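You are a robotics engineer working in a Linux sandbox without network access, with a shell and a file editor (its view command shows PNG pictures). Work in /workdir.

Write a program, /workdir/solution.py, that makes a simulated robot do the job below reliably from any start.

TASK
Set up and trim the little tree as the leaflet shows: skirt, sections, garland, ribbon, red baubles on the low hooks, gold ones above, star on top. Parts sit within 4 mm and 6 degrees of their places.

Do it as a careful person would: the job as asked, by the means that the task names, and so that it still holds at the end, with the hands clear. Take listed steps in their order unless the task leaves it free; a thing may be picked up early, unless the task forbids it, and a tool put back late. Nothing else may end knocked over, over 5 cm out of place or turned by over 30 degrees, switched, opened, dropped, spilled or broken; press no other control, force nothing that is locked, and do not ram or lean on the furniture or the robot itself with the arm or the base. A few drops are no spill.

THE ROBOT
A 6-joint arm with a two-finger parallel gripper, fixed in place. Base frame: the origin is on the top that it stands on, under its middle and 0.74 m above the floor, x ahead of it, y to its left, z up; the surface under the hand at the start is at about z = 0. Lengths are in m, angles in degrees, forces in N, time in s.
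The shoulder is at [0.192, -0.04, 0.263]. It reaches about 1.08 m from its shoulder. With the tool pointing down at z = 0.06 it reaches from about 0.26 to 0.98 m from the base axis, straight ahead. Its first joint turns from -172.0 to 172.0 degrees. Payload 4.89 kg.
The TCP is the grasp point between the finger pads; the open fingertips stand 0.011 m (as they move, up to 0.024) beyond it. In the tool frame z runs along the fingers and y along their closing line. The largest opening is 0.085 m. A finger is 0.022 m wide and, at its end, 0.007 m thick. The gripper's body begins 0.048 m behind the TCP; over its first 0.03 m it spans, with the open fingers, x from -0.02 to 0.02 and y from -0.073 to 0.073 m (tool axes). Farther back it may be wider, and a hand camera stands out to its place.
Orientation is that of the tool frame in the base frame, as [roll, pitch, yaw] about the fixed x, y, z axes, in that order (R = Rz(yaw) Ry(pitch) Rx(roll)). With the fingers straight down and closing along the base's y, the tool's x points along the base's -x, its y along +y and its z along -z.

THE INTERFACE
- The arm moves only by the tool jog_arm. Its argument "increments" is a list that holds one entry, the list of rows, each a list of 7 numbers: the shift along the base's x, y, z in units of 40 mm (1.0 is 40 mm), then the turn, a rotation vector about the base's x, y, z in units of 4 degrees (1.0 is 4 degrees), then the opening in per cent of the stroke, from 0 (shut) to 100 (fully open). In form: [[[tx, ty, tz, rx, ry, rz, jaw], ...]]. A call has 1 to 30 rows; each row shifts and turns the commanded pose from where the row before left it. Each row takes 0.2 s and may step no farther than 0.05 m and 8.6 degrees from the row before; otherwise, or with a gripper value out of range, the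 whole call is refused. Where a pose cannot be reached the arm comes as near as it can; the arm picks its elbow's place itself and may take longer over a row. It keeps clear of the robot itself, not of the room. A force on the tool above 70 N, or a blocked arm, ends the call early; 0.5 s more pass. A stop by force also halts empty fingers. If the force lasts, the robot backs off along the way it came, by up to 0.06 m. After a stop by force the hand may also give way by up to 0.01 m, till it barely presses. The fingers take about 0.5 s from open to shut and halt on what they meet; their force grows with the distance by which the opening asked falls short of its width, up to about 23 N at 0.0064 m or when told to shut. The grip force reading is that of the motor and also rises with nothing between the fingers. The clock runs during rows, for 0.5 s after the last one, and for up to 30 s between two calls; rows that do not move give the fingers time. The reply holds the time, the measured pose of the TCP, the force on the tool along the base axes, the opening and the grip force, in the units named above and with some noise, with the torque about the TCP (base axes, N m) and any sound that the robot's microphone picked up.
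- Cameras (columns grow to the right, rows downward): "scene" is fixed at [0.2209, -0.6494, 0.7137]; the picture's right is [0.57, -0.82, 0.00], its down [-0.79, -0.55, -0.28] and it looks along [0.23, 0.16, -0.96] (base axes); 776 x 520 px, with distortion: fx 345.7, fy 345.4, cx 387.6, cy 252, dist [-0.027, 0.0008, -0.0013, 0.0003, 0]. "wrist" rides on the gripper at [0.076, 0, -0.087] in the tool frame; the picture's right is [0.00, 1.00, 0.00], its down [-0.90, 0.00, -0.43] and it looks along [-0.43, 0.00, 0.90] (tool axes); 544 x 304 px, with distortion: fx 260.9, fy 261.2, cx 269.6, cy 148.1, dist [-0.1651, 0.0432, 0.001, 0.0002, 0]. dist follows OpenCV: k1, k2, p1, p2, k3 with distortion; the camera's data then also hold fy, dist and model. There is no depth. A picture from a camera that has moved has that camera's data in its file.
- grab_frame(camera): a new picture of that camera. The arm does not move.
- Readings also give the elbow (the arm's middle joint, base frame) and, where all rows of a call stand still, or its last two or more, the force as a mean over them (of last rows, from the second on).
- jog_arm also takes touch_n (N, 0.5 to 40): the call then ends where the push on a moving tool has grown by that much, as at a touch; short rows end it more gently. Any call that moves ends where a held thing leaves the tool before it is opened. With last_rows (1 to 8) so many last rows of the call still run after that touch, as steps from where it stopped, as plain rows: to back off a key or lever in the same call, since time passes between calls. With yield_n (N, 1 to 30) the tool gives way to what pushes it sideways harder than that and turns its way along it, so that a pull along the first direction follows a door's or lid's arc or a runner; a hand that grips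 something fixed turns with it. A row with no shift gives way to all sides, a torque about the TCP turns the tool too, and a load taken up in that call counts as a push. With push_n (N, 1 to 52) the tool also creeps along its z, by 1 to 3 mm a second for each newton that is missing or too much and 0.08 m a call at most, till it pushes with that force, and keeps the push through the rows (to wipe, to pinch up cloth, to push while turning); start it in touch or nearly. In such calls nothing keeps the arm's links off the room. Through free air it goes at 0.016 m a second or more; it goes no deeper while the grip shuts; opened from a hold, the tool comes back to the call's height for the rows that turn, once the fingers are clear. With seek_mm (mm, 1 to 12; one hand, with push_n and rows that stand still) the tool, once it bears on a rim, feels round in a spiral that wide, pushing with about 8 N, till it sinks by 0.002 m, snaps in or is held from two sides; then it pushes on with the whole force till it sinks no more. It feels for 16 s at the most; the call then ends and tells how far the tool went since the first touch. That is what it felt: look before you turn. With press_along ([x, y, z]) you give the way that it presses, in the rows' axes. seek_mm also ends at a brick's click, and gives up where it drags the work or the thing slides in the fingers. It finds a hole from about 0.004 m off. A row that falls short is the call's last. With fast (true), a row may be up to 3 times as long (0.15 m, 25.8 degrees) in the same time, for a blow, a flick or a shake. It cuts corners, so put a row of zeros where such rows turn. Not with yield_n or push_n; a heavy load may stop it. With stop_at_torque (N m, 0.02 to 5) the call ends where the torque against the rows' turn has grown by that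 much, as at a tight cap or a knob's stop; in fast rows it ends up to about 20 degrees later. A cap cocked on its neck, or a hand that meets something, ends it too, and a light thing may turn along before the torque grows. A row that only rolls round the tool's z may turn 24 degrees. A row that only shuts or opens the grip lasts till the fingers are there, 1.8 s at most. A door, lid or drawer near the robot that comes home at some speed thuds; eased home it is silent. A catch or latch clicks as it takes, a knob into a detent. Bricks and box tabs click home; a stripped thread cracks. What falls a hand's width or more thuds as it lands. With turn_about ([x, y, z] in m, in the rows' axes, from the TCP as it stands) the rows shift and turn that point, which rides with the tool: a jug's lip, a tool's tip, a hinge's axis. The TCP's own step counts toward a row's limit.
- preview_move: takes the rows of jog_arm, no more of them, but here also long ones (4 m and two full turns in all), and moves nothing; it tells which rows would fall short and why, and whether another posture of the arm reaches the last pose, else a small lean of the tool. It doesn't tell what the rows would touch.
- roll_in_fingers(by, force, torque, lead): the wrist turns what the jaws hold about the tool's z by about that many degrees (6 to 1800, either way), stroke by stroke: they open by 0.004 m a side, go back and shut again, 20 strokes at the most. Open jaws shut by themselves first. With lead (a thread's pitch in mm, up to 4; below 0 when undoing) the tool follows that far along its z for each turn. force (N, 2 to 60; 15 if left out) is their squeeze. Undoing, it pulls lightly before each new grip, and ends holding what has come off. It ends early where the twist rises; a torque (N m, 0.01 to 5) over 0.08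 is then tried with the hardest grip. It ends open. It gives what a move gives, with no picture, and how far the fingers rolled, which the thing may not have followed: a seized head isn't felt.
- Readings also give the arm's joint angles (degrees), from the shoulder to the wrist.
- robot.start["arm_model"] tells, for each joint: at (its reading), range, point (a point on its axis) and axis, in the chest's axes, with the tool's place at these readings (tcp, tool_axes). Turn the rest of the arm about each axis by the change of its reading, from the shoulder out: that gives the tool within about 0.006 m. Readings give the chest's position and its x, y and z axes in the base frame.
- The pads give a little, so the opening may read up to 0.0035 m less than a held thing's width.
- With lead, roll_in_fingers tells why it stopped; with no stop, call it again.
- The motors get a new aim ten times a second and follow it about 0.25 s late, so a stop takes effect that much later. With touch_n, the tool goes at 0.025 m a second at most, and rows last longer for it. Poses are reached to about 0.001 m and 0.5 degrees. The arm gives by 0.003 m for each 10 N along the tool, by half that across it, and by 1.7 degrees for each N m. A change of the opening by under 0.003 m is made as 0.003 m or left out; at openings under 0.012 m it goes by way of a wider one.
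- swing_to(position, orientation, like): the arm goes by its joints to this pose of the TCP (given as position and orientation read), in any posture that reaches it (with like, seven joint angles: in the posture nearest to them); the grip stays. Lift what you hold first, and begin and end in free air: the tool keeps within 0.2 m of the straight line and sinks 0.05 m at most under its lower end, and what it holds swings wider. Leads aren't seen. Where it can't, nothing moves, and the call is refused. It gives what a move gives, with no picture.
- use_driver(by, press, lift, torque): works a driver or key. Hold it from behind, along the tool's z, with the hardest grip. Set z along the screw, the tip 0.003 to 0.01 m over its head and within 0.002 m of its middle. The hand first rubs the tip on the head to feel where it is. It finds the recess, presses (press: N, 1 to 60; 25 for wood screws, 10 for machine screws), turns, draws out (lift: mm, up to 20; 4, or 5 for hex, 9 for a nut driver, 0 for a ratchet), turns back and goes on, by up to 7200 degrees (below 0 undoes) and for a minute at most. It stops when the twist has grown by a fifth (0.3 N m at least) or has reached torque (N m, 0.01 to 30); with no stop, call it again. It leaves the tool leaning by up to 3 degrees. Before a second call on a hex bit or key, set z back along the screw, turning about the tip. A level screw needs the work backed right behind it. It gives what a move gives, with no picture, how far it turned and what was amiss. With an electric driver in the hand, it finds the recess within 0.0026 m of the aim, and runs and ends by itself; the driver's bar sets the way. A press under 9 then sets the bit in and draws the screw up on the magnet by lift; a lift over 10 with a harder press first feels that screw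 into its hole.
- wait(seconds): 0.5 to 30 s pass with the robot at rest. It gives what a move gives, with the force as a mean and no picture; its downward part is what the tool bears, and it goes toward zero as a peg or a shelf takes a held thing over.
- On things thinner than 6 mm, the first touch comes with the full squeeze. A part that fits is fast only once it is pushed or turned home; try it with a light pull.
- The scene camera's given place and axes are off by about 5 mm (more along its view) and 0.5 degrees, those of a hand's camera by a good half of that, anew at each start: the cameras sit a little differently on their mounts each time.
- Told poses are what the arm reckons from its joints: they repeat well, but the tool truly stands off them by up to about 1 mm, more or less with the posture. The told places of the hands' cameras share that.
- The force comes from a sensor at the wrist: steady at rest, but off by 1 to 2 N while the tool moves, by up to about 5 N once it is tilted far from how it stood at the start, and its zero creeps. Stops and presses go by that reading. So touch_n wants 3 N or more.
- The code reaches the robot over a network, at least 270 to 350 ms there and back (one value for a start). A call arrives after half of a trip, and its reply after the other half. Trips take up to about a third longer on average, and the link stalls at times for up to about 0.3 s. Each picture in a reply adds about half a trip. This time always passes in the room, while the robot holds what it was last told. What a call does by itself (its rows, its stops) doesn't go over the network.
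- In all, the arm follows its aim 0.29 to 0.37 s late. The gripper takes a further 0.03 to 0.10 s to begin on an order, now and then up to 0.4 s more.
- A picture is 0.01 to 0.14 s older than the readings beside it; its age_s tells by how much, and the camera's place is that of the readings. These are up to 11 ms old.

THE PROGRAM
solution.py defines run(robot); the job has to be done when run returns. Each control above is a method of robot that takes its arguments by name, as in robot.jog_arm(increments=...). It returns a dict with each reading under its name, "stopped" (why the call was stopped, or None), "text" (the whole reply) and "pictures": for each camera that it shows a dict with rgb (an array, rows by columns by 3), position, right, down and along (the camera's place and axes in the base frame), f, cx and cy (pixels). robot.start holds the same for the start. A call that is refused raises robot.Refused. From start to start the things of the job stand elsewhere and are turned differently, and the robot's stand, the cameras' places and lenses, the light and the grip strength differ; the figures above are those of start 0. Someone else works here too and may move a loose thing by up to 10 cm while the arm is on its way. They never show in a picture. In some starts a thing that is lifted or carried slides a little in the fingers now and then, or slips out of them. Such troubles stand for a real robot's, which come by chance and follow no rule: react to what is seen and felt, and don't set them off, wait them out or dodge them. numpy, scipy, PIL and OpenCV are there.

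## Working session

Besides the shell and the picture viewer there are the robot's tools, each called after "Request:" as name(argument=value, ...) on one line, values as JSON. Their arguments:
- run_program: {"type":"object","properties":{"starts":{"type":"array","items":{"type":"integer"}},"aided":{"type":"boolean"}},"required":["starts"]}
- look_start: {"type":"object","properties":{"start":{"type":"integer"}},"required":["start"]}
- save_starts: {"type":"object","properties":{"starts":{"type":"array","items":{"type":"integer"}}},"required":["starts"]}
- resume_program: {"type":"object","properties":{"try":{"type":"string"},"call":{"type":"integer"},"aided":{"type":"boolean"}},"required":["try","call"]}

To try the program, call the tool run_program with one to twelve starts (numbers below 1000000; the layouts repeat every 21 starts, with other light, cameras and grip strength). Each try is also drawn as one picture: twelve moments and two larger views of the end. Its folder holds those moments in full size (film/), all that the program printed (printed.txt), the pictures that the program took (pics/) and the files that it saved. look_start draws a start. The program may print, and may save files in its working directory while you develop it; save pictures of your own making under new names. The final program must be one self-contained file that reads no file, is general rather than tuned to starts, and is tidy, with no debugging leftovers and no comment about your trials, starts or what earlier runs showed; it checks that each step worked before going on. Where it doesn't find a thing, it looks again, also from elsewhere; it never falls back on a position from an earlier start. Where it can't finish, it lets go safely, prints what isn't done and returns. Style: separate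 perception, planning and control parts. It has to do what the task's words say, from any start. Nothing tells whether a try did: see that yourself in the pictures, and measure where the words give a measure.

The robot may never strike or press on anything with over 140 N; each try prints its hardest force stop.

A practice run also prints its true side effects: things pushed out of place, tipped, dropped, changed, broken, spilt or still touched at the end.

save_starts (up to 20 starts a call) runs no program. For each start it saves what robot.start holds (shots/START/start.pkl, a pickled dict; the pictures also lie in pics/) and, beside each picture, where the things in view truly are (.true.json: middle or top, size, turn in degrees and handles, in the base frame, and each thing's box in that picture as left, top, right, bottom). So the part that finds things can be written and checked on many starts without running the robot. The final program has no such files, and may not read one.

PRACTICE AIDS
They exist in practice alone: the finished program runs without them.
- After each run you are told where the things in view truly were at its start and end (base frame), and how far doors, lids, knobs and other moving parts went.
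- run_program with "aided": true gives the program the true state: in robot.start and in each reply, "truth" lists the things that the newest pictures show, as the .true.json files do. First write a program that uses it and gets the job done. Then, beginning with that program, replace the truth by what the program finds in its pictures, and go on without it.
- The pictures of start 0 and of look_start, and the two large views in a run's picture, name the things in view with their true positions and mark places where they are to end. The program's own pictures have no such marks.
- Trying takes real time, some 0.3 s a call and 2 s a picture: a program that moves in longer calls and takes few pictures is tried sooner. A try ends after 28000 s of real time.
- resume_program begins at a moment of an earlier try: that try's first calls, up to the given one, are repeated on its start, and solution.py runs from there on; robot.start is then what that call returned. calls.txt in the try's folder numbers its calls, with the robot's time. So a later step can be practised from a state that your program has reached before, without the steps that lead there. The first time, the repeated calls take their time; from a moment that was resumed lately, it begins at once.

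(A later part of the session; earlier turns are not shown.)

```bash
cd /workdir && cat src/30_plan.py
```

```text
# ======================================================================================
# Planning
# ======================================================================================

def solve_arm(p, R):
    """Joint angles and link points for many hand poses; NaN where a pose is out of reach."""
    z = R[:, :, 2]
    wrist = p - TOOL_LENGTH * z
    w = wrist - SHOULDER
    with np.errstate(invalid="ignore"):
        q1 = np.arctan2(w[:, 1], w[:, 0]) - np.arcsin(WRIST_OFFSET / np.hypot(w[:, 0], w[:, 1]))
        out, side = heading(np.degrees(q1)), heading(np.degrees(q1) + 90)
        q5 = np.arccos(np.sum(z * side, 1))
        slope = np.arctan2(np.sum(z * out, 1), z[:, 2]) % (2 * np.pi) - np.pi / 2
        link = np.sin(slope)[:, None] * out + np.cos(slope)[:, None] * UP
        reach, rise = np.sum((w - WRIST_LINK * link) * out, 1), (w - WRIST_LINK * link)[:, 2]
        q3 = np.arccos((reach ** 2 + rise ** 2 - UPPER_ARM ** 2 - FOREARM ** 2) / (2 * UPPER_ARM * FOREARM))
    q2 = np.arctan2(reach, rise) - np.arctan2(FOREARM * np.sin(q3), UPPER_ARM + FOREARM * np.cos(q3))
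    q6 = np.arctan2(np.sum(np.cross(-link, R[:, :, 0]) * z, 1), np.sum(-link * R[:, :, 0], 1))
    angles = np.degrees(np.stack([q1, q2, q3, q2 + q3 - slope + np.pi / 2, q5, q6], 1))
    elbow = SHOULDER + UPPER_ARM * (np.sin(q2)[:, None] * out + np.cos(q2)[:, None] * UP)
    return angles, (wrist, link, side, elbow)


def arm_spheres(wrist, link, side, elbow):
    """Spheres (poses, spheres, 4) round the wrist links, and round the forearm and upper arm."""
    def chain(a, b, r0, r1, n):
        t = np.linspace(0, 1, n)[None, :, None]
        return np.concatenate([a[:, None] * (1 - t) + b[:, None] * t,
                               np.broadcast_to(r0 + (r1 - r0) * t, (len(a), n, 1))], 2)
    knee = wrist - WRIST_LINK * link
    near = [chain(wrist, knee - 0.02 * link, 0.044, 0.044, 4), chain(knee, knee - 0.15 * side, 0.044, 0.044, 5)]
    far = [chain(knee - 0.127 * side, elbow, 0.042, 0.052, 11),
           chain(elbow + 0.14 * side, SHOULDER + 0.14 * side, 0.062, 0.066, 9)]
    return np.concatenate(near, 1), np.concatenate(far, 1)


def hand_spheres(gap):
    """Spheres in the tool frame round the fingers, and round the rest of the hand."""
    g, tip = gap / 2, fingertip(gap)
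    fingers, body = [], []
    for s in (-1, 1):
        for x in (-1, 1):
            fingers += [(0.0078 * x, s * (g + 0.0035), tip - 0.003 - 0.009 * k, 0.0036) for k in range(4)]
            fingers += [(0.004 * x, s * (g + 0.008), tip - back, 0.0047) for back in (0.012, 0.022, 0.032)]
            fingers += [(0.011 * x, s * (g + 0.008), tip - 0.046, 0.0085),
                        (0.005 * x, s * (g + 0.024), tip - 0.048, 0.008)]
        joint, driver = np.array([g + 0.024, tip - 0.048]), np.array([0.061, -0.072 - 0.25 * g])
        for t in (0.33, 0.67, 1.0):
            y, z = joint + t * (driver - joint)
            body.append((0, s * y, z, 0.012))
        body += [(0, s * 0.018, -0.07, 0.022), (0, s * 0.018, -0.09, 0.025),
                 (-0.042, s * 0.008, -0.094, 0.016), (-0.042, s * 0.008, -0.11, 0.016)]
    body += [(0, 0, -z, 0.04) for z in np.arange(0.13, 0.28, 0.028)]
    body += [(0.082, 0, -0.099, 0.021), (0.055, 0, -0.115, 0.014)]
    return np.array(fingers), np.array(body)


def part_spheres(kind):
    """Spheres in a part's own frame that cover it while it is carried."""
    shape, spheres = KINDS[kind], []
    for r0, z0, r1, z1, thick in shape.outline:
        for t in (0.0, 0.5, 1.0):
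            r, z = r0 + t * (r1 - r0), z0 + t * (z1 - z0)
            spheres += [(*(r * heading(a) + z * UP), thick) for a in np.linspace(0, 360, 1 + int(r * 200), False)]
    return np.array(spheres + part_extras(kind))


def load_spheres(kind, held):
    """The same in the tool frame, for a part in the hand."""
    return placed_spheres(part_spheres(kind), *stacked([held]))[0]


@cache
def part_extras(kind):
    """Spheres round those features of a part that are not round about its axis."""
    shape = KINDS[kind]
    if shape.hook:
        wire = ((shape.hook - 0.008, 0.008), (shape.hook, HOOK_NOTCH_Z), (shape.hook + 0.011, 0.011))
        return [(*(r * heading(a) + z * UP), 0.003) for a in (0, 90, 180, 270) for r, z in wire]
    if kind in BAUBLES:
        return [(LOOP_RADIUS * np.cos(a), 0, LOOP_Z + LOOP_RADIUS * np.sin(a), 0.002) for a in np.arange(8) * np.pi / 4]
    if kind == "star":
        return [(r * np.sin(a), 0, STAR_CENTRE + r * np.cos(a), thick)
                for a in np.arange(5) * 2 * np.pi / 5 for r, thick in ((0.028, 0.002), (0.017, 0.005))]
    return []


class Obstacles:
    """Distances, up to FAR, from spheres to the table, the robot's stand, the leaflet, the tray and the parts."""
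    FAR = 0.05

    def __init__(self, parts, tray=None, leaflet=None, ground=0.0):
        self.ground = ground
        self.boxes = [(upright([0.015, -0.04, 0.083]), np.array([0.141, 0.176, 0.023]))]
        if tray is not None:
            self.boxes.append((tray.raised(TRAY_HALF[2]), TRAY_HALF))
        if leaflet is not None:
            sheet = leaflet @ Frame(np.zeros(3), turn([0, -LEAFLET_LEAN, 0])) @ upright([-0.02, 0, LEAFLET_HEIGHT / 2])
            self.boxes.append((sheet, np.array([0.025, LEAFLET_WIDTH / 2 + 0.015, LEAFLET_HEIGHT / 2 + 0.003])))
        self.posts = [(-0.09, -0.168, 0.026)]
        self.parts = [part for part in parts if part.frame is not None]

    def clearance(self, spheres):
        """Least distance for each pose, given spheres as (poses, spheres, 4)."""
        points, radii = spheres[..., :3].reshape(-1, 3), spheres[..., 3].ravel()
        best = points[:, 2].copy()
        for frame, half in self.boxes:
            d = np.abs((points - frame.p) @ frame.R) - half
            outside = np.maximum(d, 0)
            best = np.minimum(best, np.sqrt(np.einsum("ij,ij->i", outside, outside)) + np.minimum(d.max(1), 0))
        for x, y, radius in self.posts:
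            best = np.minimum(best, np.hypot(points[:, 0] - x, points[:, 1] - y) - radius)
        room = np.minimum((best - radii).reshape(spheres.shape[:2]).min(1), self.FAR)
        return np.minimum.reduce([room] + [part_clearance(part, spheres) for part in self.parts])


def part_clearance(part, spheres):
    """Least distance from one part for each pose, given spheres as (poses, spheres, 4)."""
    strokes, extras = np.array(part.shape.outline), np.array(part_extras(part.kind)).reshape(-1, 4)
    size = max(np.hypot(strokes[:, 0:4:2], strokes[:, 1:4:2]).max(), np.linalg.norm(extras[:, :3], axis=1).max(initial=0))
    offsets = spheres[..., :3] - part.frame.p
    near = np.einsum("nki,nki->nk", offsets, offsets) < (size + spheres[..., 3] + Obstacles.FAR) ** 2
    local = offsets[near] @ part.frame.R
    r, z = np.hypot(local[:, 0], local[:, 1]), local[:, 2]
    best = (pair_distances(local, extras[:, :3]) - extras[:, 3]).min(1, initial=1.0)
    for r0, z0, r1, z1, thick in strokes:
        dr, dz = r1 - r0, z1 - z0
        t = np.clip(((r - r0) * dr + (z - z0) * dz) / (dr * dr + dz * dz + 1e-12), 0, 1)
        best = np.minimum(best, np.hypot(r - r0 - t * dr, z - z0 - t * dz) - thick)
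    distances = np.full(near.shape, Obstacles.FAR)
    distances[near] = best - spheres[..., 3][near]
    return distances.min(1)


def pair_distances(a, b):
    squares = np.sum(a * a, -1)[..., :, None] + np.sum(b * b, -1)[..., None, :] - 2 * a @ np.swapaxes(b, -1, -2)
    return np.sqrt(np.maximum(squares, 0))


def stacked(poses):
    return np.array([f.p for f in poses]), np.array([f.R for f in poses])


def placed_spheres(spheres, p, R):
    centres = spheres[:, :3] @ np.swapaxes(R, 1, 2) + p[:, None]
    return np.concatenate([centres, np.broadcast_to(spheres[:, 3:], (len(p), len(spheres), 1))], 2)


def clearances(poses, gap, obstacles, load=None):
    """For each hand pose the least distance of robot and load from everything; -1 if out of reach."""
    p, R = stacked(poses)
    angles, links = solve_arm(p, R)
    good = np.all((angles > JOINT_LOW) & (angles < JOINT_HIGH), 1)
    result = np.full(len(poses), -1.0)
    if not good.any():
        return result
    p, R = p[good], R[good]
    near, far = arm_spheres(*(link[good] for link in links))
    tips, body = hand_spheres(gap)
    hand = placed_spheres(np.vstack([body, tips] + ([] if load is None else [load])), p, R)
    column = np.broadcast_to([[*SHOULDER[:2], z, 0.075] for z in (0.12, 0.17, 0.22, 0.28)], (len(p), 4, 4))
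    own = np.concatenate([far, column], 1)
    bulk = np.delete(hand, np.s_[len(body):len(body) + len(tips)], 1)
    to_self = pair_distances(bulk[..., :3], own[..., :3]) - bulk[..., 3:] - own[:, None, :, 3]
    arm_margin = 0.01
    result[good] = np.minimum.reduce([obstacles.clearance(hand), (hand[..., 2] - hand[..., 3]).min(1) - obstacles.ground,
                                      obstacles.clearance(np.concatenate([near, far], 1)) - arm_margin,
                                      to_self.min((1, 2)) - arm_margin])
    return result


def straight(a, b, step=0.01, angle=3.0):
    """Poses along the straight way from a (left out) to b."""
    spin_by = Rotation.from_matrix(b.R @ a.R.T).as_rotvec(degrees=True)
    n = int(np.ceil(max(np.linalg.norm(b.p - a.p) / step, np.linalg.norm(spin_by) / angle, 1)))
    t = np.arange(1, n + 1)[:, None] / n
    return [Frame(p, R @ a.R) for p, R in zip(a.p + t * (b.p - a.p), turn(t * spin_by))]


def polar(pose):
    """A hand pose as radius, azimuth, height, yaw from the azimuth, lean and roll."""
    yaw, lean, roll = hand_angles(pose)
    wrist = pose.p - TOOL_LENGTH * pose.R[:, 2] - SHOULDER
    forbidden = bearing(wrist) - np.degrees(np.arcsin(min(1, WRIST_OFFSET / np.hypot(*wrist[:2]))))
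    azimuth = bearing(pose.p - SHOULDER)
    return np.array([np.hypot(*(pose.p - SHOULDER)[:2]), azimuth, pose.p[2],
                     (yaw - forbidden) % 360 + forbidden - azimuth, lean, roll])


def polar_way(nodes):
    steps = []
    for a, b in zip(nodes, nodes[1:]):
        d = np.abs(b - a)
        length = np.linalg.norm([d[0], np.radians(d[1]) * max(a[0], b[0]), d[2]])
        n = int(np.ceil(max(length / 0.012, (d[1] + d[3]) / 6, d[4] / 5, d[5] / 5)))
        steps += [a + (b - a) * k / n for k in range(1, n + 1)]
    radius, azimuth, z, yaw, lean, roll = np.array(steps or nodes).T
    points = SHOULDER * [1, 1, 0] + radius[:, None] * heading(azimuth) + z[:, None] * UP
    return [Frame(p, R) for p, R in zip(points, hand_turns(azimuth + yaw, lean, roll))]


def candidate_ways(start, goal):
    """Nodes of ways from start to goal, the shortest first. They rise, swing wide or sidestep at their ends."""
    a, b = polar(start), polar(goal)
    heights = [0.0] + [z for z in np.arange(0.08, 0.56, 0.04) if z > min(a[2], b[2])]
    rng = np.random.default_rng(0)

    def nodes(first, last, height, radius):
        over = [first.copy(), first.copy(), last.copy(), last.copy()]
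        for k, node in enumerate(over):
            node[2] = max(node[2], height)
            if radius and k in (1, 2):
                node[0] = radius
        return np.array([a, first, *over, last, b])

    def sidestep(pose):
        if rng.random() < 0.5:
            return polar(pose.backed(rng.choice([0.0, 0.0, 0.03, 0.06, 0.1])))
        return polar(pose.shifted(rng.uniform(0.02, 0.09) * heading(rng.uniform(0, 360)) + rng.uniform(0, 0.02) * UP))

    def length(way):
        return np.linalg.norm(np.diff(way, axis=0)[:, :3] * [1, np.radians(a[0] + b[0]) / 2, 1], axis=1).sum()

    ways = [nodes(a, b, height, radius) for height in heights for radius in (0, 0.55)]
    ways += [nodes(sidestep(start), sidestep(goal), rng.choice(heights), rng.choice([0, 0, 0, 0.35, 0.42, 0.55, 0.7]))
             for _ in range(400)]
    return sorted(ways, key=length)


def clear_ways(start, goal, gap, obstacles, load=None):
    """Clear ways for the hand that go over or round things where they must: the roomy ones first, by length."""
    ends = clearances([start, goal], gap, obstacles, load)
    if ends[1] <= -1:
        return

    def lack(way):
        """By how much the way comes too near to things; it may be as near as its ends are, close to them."""
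        points = np.array([pose.p for pose in way])
        wanted = np.minimum(*[max(room, -0.01) - 0.002 + 0.12 * np.linalg.norm(points - end.p, axis=1)
                              for room, end in zip(ends, (start, goal))])
        room = clearances(way, gap, obstacles, load)
        short = np.minimum(wanted, 0.025) - room
        return np.inf if np.any((short > 0) & (room < 0)) else short.max()

    narrow, least = [], np.inf
    for nodes in candidate_ways(start, goal):
        way = polar_way(nodes)[:-1] + [goal]
        angles, _ = solve_arm(*stacked([start] + way))
        if not np.all(np.abs(np.diff(angles, axis=0)) < 25) or lack(way[::4]) >= least:
            continue
        short = lack(way)
        if short <= 0:
            yield way
        elif short < least:
            narrow, least = [way] + narrow, short
    yield from narrow


def viewing_poses(target, distance, yaw, lean, obstacles, loose_yaw=None):
    """Clear hand poses from which the camera sees the target above the fingers, the best first.

    They look as nearly as they can like a hand at yaw and lean. With loose_yaw only the line of sight
    counts, and the hand rather stays near that yaw.
    """
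    sight = CAMERA_AT + distance * turn([0, 6, 0]) @ CAMERA_LOOKS
    poses = [hand_pose(target, yaw + a, b) for a in np.arange(-180, 180, 15) for b in lean % 10 + np.arange(-60, 51, 10)]
    poses = [pose.shifted(-pose.R @ sight) for pose in poses]
    line_of_sight, wanted = unit(sight - CAMERA_AT), hand_pose(target, yaw, lean)

    def cost(pose):
        askew = np.degrees(np.linalg.norm((pose.R - wanted.R) @ line_of_sight))
        return askew + (0.5 * abs(wrap(pose.yaw - yaw)) if loose_yaw is None else 0.04 * abs(wrap(pose.yaw - loose_yaw)))

    return sorted((pose for pose, room in zip(poses, clearances(poses, STROKE, obstacles)) if room > 0.015), key=cost)


def effort(a, b):
    """Roughly how far the hand has to go between two poses, in metres."""
    d = polar(b) - polar(a)
    return float(np.linalg.norm(b.p - a.p) + 0.002 * (abs(d[1] + d[3]) + abs(d[4]) + abs(d[5])))
```

```bash
cd /workdir && cat src/35_grips.py src/40_arm.py
```

```text
@dataclass(frozen=True)
class Grip:
    hand: Frame        # in the frame of the part
    width: float
    opening: float     # before the grip
    release: float     # opening that lets it go
    cost: float
    sink: float = 0.0  # how far the loosened fingers have to slide down before they can open

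    @property
    def held(self):
        return self.hand.inverse()


def pinch(point, yaw, lean, width, depth=0.0, roll=0.0):
    """The hand with its fingertips this deep past a point."""
    hand = Frame(np.array(point, float), turn(roll * heading(yaw)) @ hand_turns(yaw, lean, 0.0))
    return hand.backed(fingertip(width) - depth)


def dip(lean):
    """How far the corner of a leaning fingertip lies below its middle."""
    return 0.011 * abs(np.sin(np.radians(lean)))


def trunk_grips(kind):
    lowest, width, leans = {"skirt": (0.029, 0.033, (0, 15, -15)), "large": (0.056, 0.019, (0, 15, 25, 35, -20)),
                            "middle": (0.050, 0.019, (0, 15, 25, -20)), "small": (0.076, 0.010, (0, 20, -20))}[kind]
    for lean, yaw in product(leans, np.arange(0.0, 360, 15)):
        yield Grip(pinch((lowest + dip(lean)) * UP, yaw, lean, width), width, width + 0.024, width + 0.018,
                   0.006 * abs(lean) + 0.1 * (lean < 0))


def ring_grips(kind):
    """By the wall, with the pads flat on it."""
    for lean, yaw, side in product((0, -15, 15, -25, 25, -35, 35, -45, 45), np.arange(0.0, 360, 15), (1, -1)):
        if kind == "garland":
            point = 0.064 * heading(yaw) + (0.002 + dip(lean)) * UP
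            yield Grip(pinch(point, yaw + 90 * side, lean, 0.011), 0.011, 0.03, 0.021, 0.03 * abs(lean))
        else:
            up_wall = UP * np.cos(np.radians(RIBBON_SLOPE)) - heading(yaw) * np.sin(np.radians(RIBBON_SLOPE))
            point = 0.0508 * heading(yaw) + (0.008 + dip(lean)) * up_wall
            yield Grip(pinch(point, yaw + 90 * side, lean, 0.004, roll=-side * RIBBON_SLOPE), 0.004, 0.015, 0.013, 0.006 * abs(lean))


def bauble_grips(kind):
    """By the ball, near the lower corner of the pads, with the loop between or beside the fingers."""
    for lean, askew, side in product((26, 33, 41, 49, -26, -33, -41, -49, -57, -65), (0, -15, 15, -30, 30, -45, 45), (90, -90)):
        hand = pinch(BALL_RADIUS * UP, side + askew, lean, 0.028, 0.004)
        yield Grip(hand.shifted(-0.004 * np.sign(lean) * hand.R[:, 0]), 0.028, 0.0345, 0.037,
                   0.01 * abs(askew) + 0.3 * (lean < 0) + 0.004 * abs(abs(lean) - 35))


def star_grips(kind):
    """By the sleeve: with a finger on each face of the star, or else from the front, under its points."""
    for lean, askew, side in product((15, 30, 45, 55, 65, -15, -30, -45, -55, -65), (0, -12, 12, -20, 20), (0, 180)):
        if abs(askew) < 15 or abs(lean) > 50:
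            yield Grip(pinch((0.006 + dip(lean)) * UP, side + askew, lean, 0.018), 0.018, 0.03, 0.026,
                       0.004 * abs(lean - 20) + 0.03 * abs(askew))
    for side in (90, -90):
        yield Grip(pinch(0.0125 * UP, side, -68, 0.018, 0.003), 0.018, 0.026, 0.028, 1.5, 0.007)


@cache
def grips_for(kind):
    maker = ring_grips if kind in RINGS else bauble_grips if kind in BAUBLES else star_grips if kind == "star" else trunk_grips
    return list(maker(kind))


def hook_notch(section, k):
    """The notch of a section's hook, and the level direction in which the hook points."""
    return section.frame(section.shape.hook * heading(90 * k) + HOOK_NOTCH_Z * UP), heading(section.frame.yaw + 90 * k)


def hanging_entries(section, k):
    """Ways of a bauble on to a hook: its loop goes over the tip, inwards, and down into the notch."""
    notch, out = hook_notch(section, k)
    tip = notch + HOOK_TIP_OUT * out + (HOOK_TIP_Z - HOOK_NOTCH_Z) * UP
    centres = [tip + 0.018 * out, tip + 0.002 * out, notch + 0.001 * UP, notch - 0.007 * UP]
    return [[upright(c - LOOP_Z * UP, bearing(out) + side) for c in centres] for side in (90, -90)]


def hung_frame(section, k):
    return hanging_entries(section, k)[0][-1].raised(-0.0015)


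def stacking_entries(kind, tree):
    """Ways of a part down the tree's axis, one for each turn that it may have there."""
    shape = KINDS[kind]
    above, rest = (0.075, 0.005) if kind in RINGS else (shape.sleeve + (0.035 if kind == "skirt" else 0.012), 0.0)
    yaws = np.arange(0, 360, 90 if shape.period >= 90 else 15)
    return [[tree @ upright((shape.seat + z) * UP, yaw) for z in (above, (above + rest) / 2, rest)] for yaw in yaws]


APPROACH = 0.045


def risk(room):
    """What a clearance costs: nothing when it is ample, without limit when things overlap."""
    return np.where(room < -0.003, np.inf, 2 * np.exp(-np.maximum(room, -0.003) / 0.004) + np.exp(-np.abs(room) / 0.02))


def leaving_poses(kind, hand):
    """The way on which the hand takes a part from where it rests."""
    if kind in BAUBLES:
        return [hand.raised(0.009), hand.raised(0.009).backed(0.025)]
    return [hand.raised(0.008), hand.raised(0.03 if kind == "star" else 0.02)]


def placing_poses(entry, held):
    """The hand's way in with a part, and its way out again."""
    hands = [frame @ held.inverse() for frame in entry]
    return hands + [hands[-1].backed(APPROACH / 2), hands[-1].backed(APPROACH)]


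def rooms(groups, gap, obstacles, spots=(), loads=None):
    """The least clearance in each of several equally long groups of hand poses.

    Column 0 is that from the obstacles; one more column follows for each of the parts in spots.
    """
    poses = [pose for group in groups for pose in group]
    columns = [clearances(poses, gap, obstacles)]
    if spots:
        hand = placed_spheres(np.vstack(hand_spheres(gap)), *stacked(poses))
        columns += [part_clearance(spot, hand) for spot in spots]
    least = np.stack(columns, 1).reshape(len(groups), -1, len(columns)).min(1)
    if loads is not None:
        least = np.minimum(least, np.stack([obstacles.clearance(loads)] + [part_clearance(s, loads) for s in spots], 1))
    return least


def taking_rooms(part, grips, obstacles, spots=()):
    hands = [part.frame @ grip.hand for grip in grips]
    groups = [[hand.backed(APPROACH), hand.backed(APPROACH / 2), hand] + leaving_poses(part.kind, hand) for hand in hands]
    loads = placed_spheres(part_spheres(part.kind), *stacked([g[-1] @ grip.held for g, grip in zip(groups, grips)]))
    return rooms(groups, grips[0].opening, obstacles, spots, loads)


def placing_costs(entries, held, release, obstacles):
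    return risk(rooms([placing_poses(entry, held) for entry in entries], release, obstacles)[:, 0])


def rank_entries(entries, held, release, obstacles, hand):
    """Those entries that are clear, the roomiest and the nearest to the hand first."""
    costs = placing_costs(entries, held, release, obstacles) + [0.1 * effort(hand, entry[0] @ held.inverse()) for entry in entries]
    return [entries[k] for k in np.argsort(costs) if np.isfinite(costs[k])]


def eased_entries(entries, held, grip, obstacles):
    """Clear entries for a bauble that sits aslant in the hand. Where room is short, it goes on its hook aslant."""
    slant = Rotation.from_matrix(grip.held.R.T @ held.R).as_rotvec(degrees=True)
    top, ranked = upright((LOOP_Z + LOOP_RADIUS) * UP), []
    for share, entry in product((0.0, 0.3, 0.6, 1.0), entries):
        entry = [frame @ top @ Frame(np.zeros(3), turn(share * slant)) @ top.inverse() for frame in entry]
        ranked.append((placing_costs([entry], held, grip.release, obstacles)[0] + 0.1 * share * np.linalg.norm(slant), entry))
    return [entry for cost, entry in sorted(ranked, key=lambda item: item[0]) if np.isfinite(cost)]


def rank_grips(part, entries, obstacles, count=6):
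    """The best grips for a part: the hand is clear both where it takes it and where it sets it."""
    grips = grips_for(part.kind)
    costs = risk(taking_rooms(part, grips, obstacles)[:, 0]) + [grip.cost for grip in grips]
    ranked = []
    for k in np.argsort(costs):
        if np.isinf(costs[k]) or (len(ranked) >= count and costs[k] > ranked[count - 1][0]):
            break
        cost = costs[k] + placing_costs(entries, grips[k].held, grips[k].release, obstacles).min()
        if np.isfinite(cost):
            ranked = sorted(ranked + [(cost, grips[k])], key=lambda item: item[0])
    return [grip for _, grip in ranked[:count]]


def plan_hanging(baubles, section, hooks, obstacles):
    """The choices of bauble and hook to go on with, each after the cost of hanging them all.

    The obstacles leave these baubles out.
    """
    grips = grips_for(baubles[0].kind)
    entries = [hanging_entries(section, k) for k in hooks]
    spots = baubles + [Part("", baubles[0].kind, pair[0][-1]) for pair in entries]
    taking = [taking_rooms(bauble, grips, obstacles, spots) for bauble in baubles]
    hanging = [rooms([placing_poses(pair[int(grip.hand.R[1, 2] < 0)], grip.held) for grip in grips],
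                     grips[0].release, obstacles, spots) for pair in entries]
    own = np.array([grip.cost for grip in grips])

    @cache
    def options(left, free):
        found = []
        for b, h in product(left, free):
            present = [0] + [1 + k for k in left - {b}] + [1 + len(baubles) + k for k in range(len(hooks)) if k not in free]
            cost = np.min(own + risk(taking[b][:, present].min(1)) + risk(hanging[h][:, present].min(1)))
            later = options(left - {b}, free - {h})
            found.append((1.001 * min(cost, 50.0) + (later[0][0] if later else 0), b, h))
        return sorted(found)

    return [(cost, baubles[b], hooks[h]) for cost, b, h in options(frozenset(range(len(baubles))), frozenset(range(len(hooks))))]


def trimming_cost(tree, parts, tray, leaflet):
    """How hard it will be to hang all baubles on the tree if it stands and is turned like this."""
    built = {kind: Part(kind, kind, tree.raised(KINDS[kind].seat)) for kind in ("skirt",) + SECTIONS + RINGS}
    total = 0.0
    for kind, waiting in (("red", ("gold", "star")), ("gold", ("star",))):
        others = list(built.values()) + [part for part in parts if part.kind in waiting]
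        if kind == "gold":
            others += [Part("", "red", hung_frame(built["large"], k)) for k in range(4)]
        baubles = [part for part in parts if part.kind == kind and part.frame is not None]
        if baubles:
            total += plan_hanging(baubles, built[TIER[kind]], range(4), Obstacles(others, tray, leaflet))[0][0]
    return total

# ======================================================================================
# Control
# ======================================================================================

class Failure(Exception):
    """A step did not work as planned."""


class Arm:
    """Turns ways and grips into the robot's calls and keeps its newest readings."""

    def __init__(self, robot):
        self.robot = robot
        self.reading = robot.start
        self.opening = min(self.gap, STROKE)
        self.aim = self.pose

    @property
    def pose(self):
        R = Rotation.from_euler("xyz", self.reading["orientation"], degrees=True).as_matrix()
        return Frame(np.array(self.reading["position"], float), R)

    @property
    def gap(self):
        return float(self.reading["finger_gap"])

    @property
    def force(self):
        return np.array(self.reading["wrist_force"], float)

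    def rows(self, poses):
        rows = []
        for last, pose in zip([self.aim] + poses, poses):
            spin_by = Rotation.from_matrix(pose.R @ last.R.T).as_rotvec(degrees=True)
            rows.append([float(v) for v in (*((pose.p - last.p) / 0.04), *(spin_by / 4), 100 * self.opening / STROKE)])
        return rows

    def can_follow(self, way, then=()):
        """Whether the robot itself finds a way, and the poses that follow it, to be in its reach."""
        poses = [way[k] for k in np.unique(np.linspace(0, len(way) - 1, 30 - len(then)).round().astype(int))]
        try:
            return "fall short" not in self.robot.preview_move(increments=[self.rows(poses + list(then))])["text"]
        except self.robot.Refused:
            return False

    def jog(self, poses, **options):
        """One row for each pose. Tells whether all rows ran."""
        rows = self.rows(poses)
        for first in range(0, len(rows), 30):
            self.reading = self.robot.jog_arm(increments=[rows[first:first + 30]], **options)
            if self.reading["stopped"]:
                self.aim = self.pose
                return False
        self.aim = poses[-1]
        return True

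    def follow(self, way, step=0.04, angle=7.5):
        """Runs along a way, starting and stopping smoothly."""
        poses = [self.aim] + list(way)
        turns = Rotation.from_matrix([f.R for f in poses])
        points = np.array([f.p for f in poses])
        cost = np.maximum(np.linalg.norm(np.diff(points, axis=0), axis=1) / step,
                          np.degrees((turns[1:] * turns[:-1].inv()).magnitude()) / angle) + 1e-6
        marks = np.concatenate([[0], np.cumsum(cost)])
        n = int(np.ceil(marks[-1] + 2))
        pace = np.minimum(np.minimum(np.arange(1, n + 1), np.arange(n, 0, -1)) / 3, 1)
        at = np.minimum(np.cumsum(pace) / pace.sum(), 1) * marks[-1]
        rows = [Frame(np.array([np.interp(s, marks, points[:, k]) for k in range(3)]), R)
                for s, R in zip(at, Slerp(marks, turns)(at).as_matrix())]
        return self.jog(rows + rows[-1:])

    def reckon(self):
        """In free air the measured pose is the commanded one: this takes out what has crept in."""
        self.aim = self.pose

    def move(self, pose, step=0.02):
        return self.follow([pose], step, 5.0)

    def feel(self, pose, force, step=0.0015):
        """Creeps straight to a pose. Tells whether it met something on the way."""
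        way = straight(self.aim, pose, step)
        return not self.jog(way, touch_n=force)

    def grip(self, opening):
        self.opening = float(np.clip(opening, 0, STROKE))
        self.jog([self.aim])

    def rest(self):
        """The force on the tool at rest."""
        self.reading = self.robot.wait(seconds=0.5)
        return self.force

    def picture(self):
        return self.robot.grab_frame(camera="wrist")["pictures"]["wrist"]
```

```bash
cd /workdir && cat src/50_worker.py src/55_job.py dev/x.py
```

```text
class Worker:
    """Moves the hand among the things of the scene, looks at them, and takes and carries them."""
    FROM_ABOVE = -20.0         # the hand's lean at which the camera looks straight down

    def __init__(self, robot):
        self.arm = Arm(robot)
        self.scene = Scene()
        self.camera = Camera()
        self.ground = 0.0      # nothing is planned below this height
        self.carried = None    # the part in the hand
        self.grip = self.held = self.origin = None     # how it was gripped, how it sits now, and how it rested before

    # --- Moving ---

    def obstacles(self, *without):
        parts = [part for part in self.scene.parts.values() if part is not self.carried and part not in without]
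        return Obstacles(parts, self.scene.tray, self.scene.leaflet, self.ground)

    @property
    def load(self):
        return self.carried and load_spheres(self.carried.kind, self.held)

    def check_hold(self):
        """Raises a failure if the carried part has left the fingers."""
        part = self.carried
        if part and self.arm.gap < 0.002:
            part.frame, self.carried = upright((self.arm.pose @ self.held).p * [1, 1, 0]), None
            raise Failure(f"the {part.name} slipped out of the fingers")

    def go(self, way, step=0.04, angle=7.5):
        """Runs along a way through free air, and checks that the hand and its load have arrived."""
        arm = self.arm
        arrived = arm.follow(way, step, angle)
        if arrived and np.linalg.norm(arm.pose.p - way[-1].p) > 0.0012:
            arm.rest()
        arm.reckon()
        self.check_hold()
        if not arrived or np.linalg.norm(arm.pose.p - way[-1].p) > 0.003:
            raise Failure("the hand was held up on its way")

    def feel(self, pose, force):
        """Creeps to a pose till it meets something, and tells how far short of it the hand is then."""
        self.arm.feel(pose, force)
        self.check_hold()
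        return float(np.linalg.norm(self.arm.pose.p - pose.p))

    def way_to(self, goal, then=()):
        """A clear way that the robot agrees to, with the poses that are to follow it; None if there is none."""
        gap = self.arm.gap if self.carried else max(self.arm.gap, self.arm.opening)
        ways = clear_ways(self.arm.pose, goal, gap, self.obstacles(), self.load)
        return next((way for way in islice(ways, 5) if self.arm.can_follow(way, then)), None)

    def withdraw(self):
        """Takes the hand a little away from whatever it is near."""
        self.arm.reckon()
        pose = self.arm.pose
        ways = [straight(pose, end, 0.005) for end in (pose.backed(0.04), pose.raised(0.04), pose.backed(0.03).raised(0.02))]
        best = max(ways, key=lambda way: np.minimum(clearances(way, self.arm.gap, self.obstacles(), self.load), 0.01).mean())
        self.arm.feel(best[-1], 10, 0.005)
        self.arm.reckon()

    # --- Looking ---

    def look(self):
        return View(self.arm.picture(), self.arm.pose, self.arm.gap, self.camera)

    def look_at(self, target, distance, yaw=0.0, lean=FROM_ABOVE, keep_yaw=False):
        poses = viewing_poses(np.array(target), distance, yaw, lean, self.obstacles(), None if keep_yaw else self.arm.pose.yaw)
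        way = next(filter(None, map(self.way_to, poses[:24:3])), None)
        if way is None:
            raise Failure("there is no place to look from")
        self.go(way)
        return self.look()

    def overview(self, yaw, x=0.33):
        return [self.look_at([x, y, 0], 0.48, yaw, -10, True) for y in (-0.8, -0.45, -0.1)]

    def survey(self):
        """Finds the leaflet and the kit from high up, and calibrates the camera on the stand."""
        scene = self.scene
        self.go([self.arm.pose.raised(max(0.0, 0.37 - self.arm.pose.p[2]))])
        self.ground = LEAFLET_HEIGHT * np.cos(np.radians(LEAFLET_LEAN)) - 0.02
        views = []
        for yaw, x in ((180, 0.33), (90, 0.25), (-90, 0.4)):
            views += self.overview(yaw, x)
            for part in scene.parts.values():
                if part.frame is None and part.seat is None:
                    scene.spot(part, views[-3:], *EVERYWHERE)
            if scene.tray is None:
                scene.spot_tray(views[-3:], *EVERYWHERE)
            if all(part.frame is not None for part in scene.parts.values()):
                break
        for sideways in ((-0.55, -0.75), (-0.9, -0.7, -0.5), (-0.6, -0.4, -0.2)):
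            scene.leaflet = scene.leaflet or find_leaflet([self.look_at([0.05, y, 0.08], 0.5, 0, 15, True) for y in sideways])
        stand = scene.parts["stand"]
        if scene.leaflet is None or stand.frame is None:
            raise Failure("the leaflet or the stand is not to be seen")
        self.ground = 0.0
        close = [self.look_at(stand.frame.p, 0.25, yaw, 0, True) for yaw in (0, 90, 180, -120)]
        calibrate(views + close, [stand])
        for part in scene.parts.values():
            if part.frame is not None and part.seat is None:
                scene.refine(part, views + close * (part is stand))
        scene.spot_tray(views, *EVERYWHERE)

    def locate(self, part):
        """Measures a loose part from above. Where it is no longer in its place, it is sought further afield."""
        scene = self.scene
        for _ in range(4):
            if part.frame is not None:
                before = scene.tray.p if part.seat else part.frame.p
                views = [self.look_at(before, 0.26 if part.seat else 0.2 + 1.1 * part.shape.radius)]
                found = scene.spot_tray(views, before, 0.13) if part.seat else scene.spot(part, views, before, 0.13)
                if found and np.linalg.norm((scene.tray if part.seat else part.frame).p - before) < 0.02:
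                    return
                if found:
                    continue
            self.search(part)
        raise Failure(f"the {part.name} is not to be found")

    def search(self, part):
        scene = self.scene
        spot = scene.spot_tray if part.seat else lambda *where: scene.spot(part, *where)
        if part.frame is not None and spot([self.look_at(part.frame.p, 0.45)], part.frame.p, 0.25):
            return
        if not any(spot(self.overview(yaw), *EVERYWHERE) for yaw in (180, 90)):
            raise Failure(f"the {part.name} is not to be found")

    # --- Handling ---

    def choose_grip(self, part, entries):
        """A grip with which the part can be taken, carried and set in its place, and the way to it."""
        obstacles = self.obstacles(part)
        for grip in rank_grips(part, entries, obstacles, 10):
            hand = part.frame @ grip.hand
            taking = [hand] + leaving_poses(part.kind, hand)
            self.arm.opening = grip.opening
            way = self.way_to(hand.backed(APPROACH), taking)
            for entry in rank_entries(entries, grip.held, grip.release, obstacles, hand)[:3 * bool(way)]:
                placing = placing_poses(entry, grip.held)
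                carrying = next(clear_ways(taking[-1], placing[0], grip.width, obstacles, load_spheres(part.kind, grip.held)), None)
                if carrying and self.arm.can_follow(way + taking + carrying, placing):
                    return grip, way
        raise Failure(f"there is no way to grip the {part.name}")

    def take(self, part, entries):
        """Grips a part, lifts it and measures how it sits in the hand."""
        arm = self.arm
        grip, way = self.choose_grip(part, entries)
        self.go(way)
        if not self.scene.refine(part, [self.look()]):
            raise Failure(f"the {part.name} is not where it was")
        hand = part.frame @ grip.hand
        self.go([hand.backed(0.02)], 0.02, 5)
        if self.feel(hand, 5) > 0.002:
            raise Failure(f"the hand met something on its way to the {part.name}")
        arm.grip(0)
        if abs(arm.gap - grip.width) > 0.003 or arm.gap < 0.002:
            arm.grip(grip.opening)
            raise Failure(f"the fingers missed the {part.name}")
        self.carried, self.grip, self.held, self.origin = part, grip, grip.held, replace(part)
        part.seat, part.hook, part.fitted = None, None, False
        self.go(leaving_poses(part.kind, hand), 0.01)
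        self.gauge()

    def gauge(self):
        """Measures how the carried part sits in the hand."""
        view, kind = self.look(), self.carried.kind
        near, far = (measure_held(view, kind, self.held, wider) for wider in (1.0, 3.0))
        fix = far if far.hits > 1.3 * near.hits + 2 else near
        if convincing(fix, kind):
            self.held = fix.frame

    def hand_for(self, frame):
        return frame @ self.held.inverse()

    def bring(self, entries):
        """Carries the part to the start of the first of these entries that can be reached."""
        for entry in entries[:6]:
            placing = placing_poses(entry, self.held)
            way = self.way_to(placing[0], placing[1:])
            if way:
                self.go(way)
                self.gauge()
                return entry
        raise Failure(f"there is no way to carry the {self.carried.name}")

    def let_go(self):
        part, arm = self.carried, self.arm
        self.check_hold()
        part.frame, self.carried = arm.pose @ self.held, None
        if self.grip.sink and arm.pose.p[2] > 0.1:
            arm.grip(self.grip.width + 0.003)
            arm.move(arm.aim.raised(-self.grip.sink), 0.004)
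        arm.grip(self.grip.release)
        self.go([arm.aim.backed(APPROACH)], 0.008, 5)

    def put_back(self):
        """Sets the carried part down where it was taken."""
        part, origin = self.carried, self.origin
        self.bring([[origin.frame.raised(0.03), origin.frame]])
        self.feel(self.hand_for(origin.frame.raised(-0.002)), 8)
        self.let_go()
        part.frame, part.seat, part.hook = origin.frame, origin.seat, origin.hook


class Job(Worker):
    """The steps of the leaflet."""
    ORDER = ("skirt", "large", "garland", "middle", "ribbon", "small", "red", "gold", "star")
    RING_SLACK = 0.0025        # a ring that lies further off the trunk's axis is set again

    def __init__(self, robot):
        super().__init__(robot)
        self.tree_yaw = 0.0

    @property
    def tree(self):
        return upright(self.scene.parts["stand"].frame.p * [1, 1, 0], self.tree_yaw)

    def build(self):
        scene = self.scene
        self.survey()
        self.tree_yaw = min(np.arange(0, 90, 10.0), key=lambda yaw: trimming_cost(
            upright(self.tree.p, yaw), scene.parts.values(), scene.tray, scene.leaflet))
        for kind in self.ORDER:
            self.do_step(kind)
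        self.inspect()

    def do_step(self, kind):
        troubles, parts = 0, self.scene.of_kind(kind)
        while not all(part.fitted for part in parts):
            try:
                if kind in BAUBLES:
                    self.hang(kind)
                elif kind in RINGS:
                    self.lay_ring(parts[0])
                else:
                    self.stack(parts[0])
            except Failure as trouble:
                troubles += 1
                print(f"Trouble: {trouble}.")
                self.withdraw()
                if self.carried:
                    self.put_back()
                if troubles > 3:
                    raise

    def bring_to_tree(self, part):
        entries = stacking_entries(part.kind, self.tree)
        self.take(part, entries)
        return self.bring(rank_entries(entries, self.held, self.grip.release, self.obstacles(), self.arm.pose))

    def stack(self, part):
        """Slides a part on to the peg of the one below."""
        self.locate(part)
        entry = self.bring_to_tree(part)
        self.go([self.hand_for(entry[0])], 0.005, 5)
        for shift in [np.zeros(3), *(0.004 * heading(np.arange(0, 360, 60)))]:
            seated = self.hand_for(entry[-1]).shifted(shift)
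            self.go([seated.raised(part.shape.sleeve + 0.004)], 0.005, 5)
            short = self.feel(seated.raised(-0.007), 12) - 0.007
            if short < 0.004:
                break
            self.go([Frame(self.arm.pose.p + (part.shape.sleeve + 0.004 - short) * UP, seated.R)], 0.005, 5)
        else:
            raise Failure(f"the {part.name} does not slide home")
        if short < -0.0055:
            raise Failure(f"there is nothing under the {part.name}")
        self.let_go()
        part.frame = upright(self.tree(part.shape.seat * UP), part.frame.yaw)
        if not self.is_in_place(part):
            raise Failure(f"the {part.name} is not in its place")
        part.fitted = True
        if part.kind == "large":
            self.tree_yaw = part.frame.yaw

    def is_in_place(self, part):
        """Looks at a stacked part, from a second side too if need be."""
        for turned in (0, 1):
            if part.kind == "star":
                view = self.look_at(part.frame(STAR_CENTRE * UP), 0.22, part.frame.yaw + 90 + 180 * turned, 30)
            elif part.kind == "small":
                view = self.look_at(part.frame(0.03 * UP), 0.3, 180 + 90 * turned, 30)
            else:
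                view = self.look_at(part.frame.p, 0.2 + 1.1 * part.shape.radius, 90, self.FROM_ABOVE + 25 * turned)
            if self.scene.confirm(part, view):
                return True
        return False

    def lay_ring(self, part):
        """Lays a ring round the trunk, and sets it again while it lies off the middle."""
        below = self.scene.parts[BED[part.kind]]
        self.locate(part)
        aim = np.zeros(3)
        for _ in range(4):
            entry = self.bring_to_tree(part)
            seated = self.hand_for(entry[-1]).shifted(aim)
            self.go([self.hand_for(entry[0]), seated.raised(0.01)], 0.01, 5)
            self.feel(seated, 4)
            self.let_go()
            part.frame = upright(self.tree(part.shape.seat * UP), part.frame.yaw)
            view = self.look_at(part.frame.p, 0.2 + 0.9 * below.shape.radius)
            self.scene.confirm(below, view)
            if not self.scene.confirm(part, view):
                raise Failure(f"the {part.name} is not in its place")
            off = (part.frame.p - below.frame.p) * [1, 1, 0]
            if np.linalg.norm(off) < self.RING_SLACK:
                part.fitted = True
                return
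            aim = aim - 0.4 * off
        raise Failure(f"the {part.name} does not stay in the middle")

    def look_at_hook(self, section, hook):
        notch, out = hook_notch(section, hook)
        return self.look_at(notch, 0.22, bearing(out), 5)

    def hang(self, kind):
        """Hangs one more bauble of a kind."""
        scene, section = self.scene, self.scene.parts[TIER[kind]]
        loose = [part for part in scene.of_kind(kind) if not part.fitted]
        free = [k for k in range(4) if k not in [part.hook for part in scene.of_kind(kind)]]
        _, part, hook = plan_hanging(loose, section, free, self.obstacles(*loose))[0]
        if not scene.confirm(section, self.look_at_hook(section, hook)):
            raise Failure(f"the hooks of the {section.name} are not to be seen")
        self.locate(part)
        entries = hanging_entries(section, hook)
        self.take(part, entries)
        entry = self.bring(eased_entries(entries, self.held, self.grip, self.obstacles()))
        self.go([self.hand_for(frame) for frame in entry], 0.004)
        self.let_go()
        part.frame = hung_frame(section, hook)
        if not scene.confirm(part, self.look()):
            raise Failure(f"the {part.name} does not hang on its hook")
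        part.hook, part.fitted = hook, True

    def inspect(self):
        scene = self.scene
        for hook in range(4):
            notch, out = hook_notch(scene.parts["large"], hook)
            view = self.look_at(notch, 0.26, bearing(out), 30)
            for part in scene.of_kind(*BAUBLES):
                if part.frame.p @ out > notch @ out - 0.06:
                    scene.confirm(part, view)


def run(robot):
    job = Job(robot)
    try:
        job.build()
    except Failure as trouble:
        print(f"Giving up: {trouble}.")

# ---- dev instrumentation ----
import pickle, sys, time, traceback
_log=open('log.txt','w')
def log(*a): _log.write(' '.join(map(str,a))+'\n'); _log.flush()
_print=print
def print(*a): log('PRINT',*a); _print(*a)
np.set_printoptions(precision=4,suppress=True,linewidth=220)
ZC={'large':0.0465,'middle':0.0435,'small':0.0495,'garland':0.005,'red':0.028,'gold':0.028,'skirt':0.022,'ribbon':0.009,'star':0.039,'stand':0.047}
class D: n=0; job=None; truth=[]; seen={}; final={}
def _err(kind,frame):
    if kind not in ZC or not D.truth: return ''
    c=frame(ZC[kind]*UP); T=sorted([t for t in D.truth if kind in t['name'].split()],key=lambda t:np.linalg.norm(t['centre']-c))
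    if not T: return 'unseen'
    t=T[0]; return 'err %.0f %.0f %.0f y%.0f tilt %.0f/%.0f'%(*(1000*(c-t['centre'])),wrap(frame.yaw-t['yaw'],KINDS[kind].period or 1e-9),frame.tilt,t['tilt'])
def _picture(self):
    r=self.robot.grab_frame(camera='wrist'); d=dict(r['pictures']['wrist']); l=self.reading; j=D.job
    st=[f.name for f in traceback.extract_stack() if f.name not in ('_picture','look','look_at','<listcomp>','<genexpr>','<lambda>','wrapped')][-2:]
    D.truth=r.get('truth') or []
    d.update(truth=D.truth,tcp=l['position'],ori=l['orientation'],gap=l['finger_gap'],held=(j.held.p,j.held.R) if j.carried else None,carried=j.carried and j.carried.name,
        mount=(j.camera.mount.p,j.camera.mount.R),white=j.camera.white,tray=j.scene.tray and (j.scene.tray.p,j.scene.tray.R),
        parts={n:(p.kind,p.frame and p.frame.p,p.frame and p.frame.R,p.fitted) for n,p in j.scene.parts.items()})
    D.n+=1; tag=f'p{D.n:03d}_{D.cur}_'+'_'.join(st); pickle.dump(d,open(tag+'.pkl','wb')); log('  #',tag,'t',l['t'],'hand',np.round(self.pose.p,3),np.round(hand_angles(self.pose)))
    for t in D.truth:
        if 'bauble' in t['name']: continue
        o=D.seen.get(t['name']); c=np.array([*t['centre'],t['yaw']]); D.seen[t['name']]=c
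        if o is not None and (np.linalg.norm((o-c)[:3])>0.0025 or abs(wrap((o-c)[3]))>2.5) and D.cur not in t['name']: log('   !! MOVED',tag,t['name'],np.round((c-o)*[1e3,1e3,1e3,1]),t.get('tilt'))
    for t in D.truth:
        if 'bauble' in t['name'] and t['centre'][2]>0.045 and D.cur=='final': D.final[(t['name'],round(t['centre'][0],2),round(t['centre'][1],2))]=t['tilt']
    return r['pictures']['wrist']
Arm.picture=_picture; D.cur='survey'
def _wrap(owner,name,after=None,before=None):
    f=owner[name] if isinstance(owner,dict) else getattr(owner,name)
    def wrapped(*a,**k):
        if before: before(*a,**k)
        r=f(*a,**k)
        if after: after(r,*a,**k)
        return r
    if isinstance(owner,dict): owner[name]=wrapped
    else: setattr(owner,name,wrapped)
G=globals()
def _conv(r,fix,kind):
    if fix is None: log('     fix',kind,'None'); return
    key=(id(fix),fix.hits)
    if D.__dict__.get('last')==key: return
    D.last=key; inhand=D.job.carried is not None and D.job.carried.kind==kind
    f=D.job.arm.pose@fix.frame if inhand else fix.frame
    ch=''
    if inhand: d=D.job.held.inverse()@fix.frame; ch='change %s %s'%(np.round(1000*d.p,1),np.round(Rotation.from_matrix(d.R).as_rotvec(degrees=True),1))
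    log('     fix',kind,'OK' if r else '!!NO','%.2f/%.0f'%(fix.share,fix.sought),np.round(f.p,4),'yaw %.1f tilt %.1f'%(f.yaw,f.tilt),_err(kind,f),ch)
_wrap(G,'convincing',_conv)
_wrap(G,'calibrate',lambda r,v,p:log('mount',v[0].camera.mount.p,Rotation.from_matrix(v[0].camera.mount.R).as_rotvec(degrees=True)))
_wrap(G,'find_leaflet',lambda r,v:log('leaflet',r and (r.p,r.yaw)))
_wrap(G,'measure_hanging',lambda r,v,k,h:log('     hung %.2f'%r.share,np.round(1000*(h.inverse()@r.frame)([0,0,0.014])-[0,0,14],1),'lat %.1f'%np.degrees((h.inverse()@r.frame).R[0,2]),_err(k,r.frame)))
def _cur(name): D.cur=name.split()[0]; log('==',name,'t',D.job.arm.reading['t'],'cpu %.0f'%time.process_time())
_wrap(Job,'lay_ring',before=lambda s,p,*a:_cur(p.name)); _wrap(Job,'inspect',before=lambda s:_cur('final')); _wrap(Job,'stack',before=lambda s,p,*a:_cur(p.name)); _wrap(Job,'hang',before=lambda s,k,*a:_cur(k if isinstance(k,str) else k.name))
_wrap(Worker,'choose_grip',lambda r,s,p,*a:log('   grip',p.name,np.round(hand_angles(r[0].hand)),'world',np.round(hand_angles(p.frame@r[0].hand))))
def _jog(r,s,poses,**o):
    l=s.reading
    if not r or o: log('     jog',o,'t',l['t'],l['position'],'left',np.round(1000*(poses[-1].p-s.pose.p),1),'F',l['wrist_force'],'gap',l['finger_gap'],str(l['stopped'])[:70])
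_wrap(Arm,'jog',_jog)
_wrap(Arm,'can_follow',lambda r,s,p,*a: r or log('     !! preview refused',np.round(p[-1].p,3)))
_wrap(Job,'__init__',lambda r,s,robot:setattr(D,'job',s))
_run=run
def run(robot):
    try: _run(robot)
    except Exception: log(traceback.format_exc()); raise
    finally: log('FINAL bauble tilts',list(D.final.values())); log('END t',D.job.arm.reading['t'],'cpu %.0f'%time.process_time())
```

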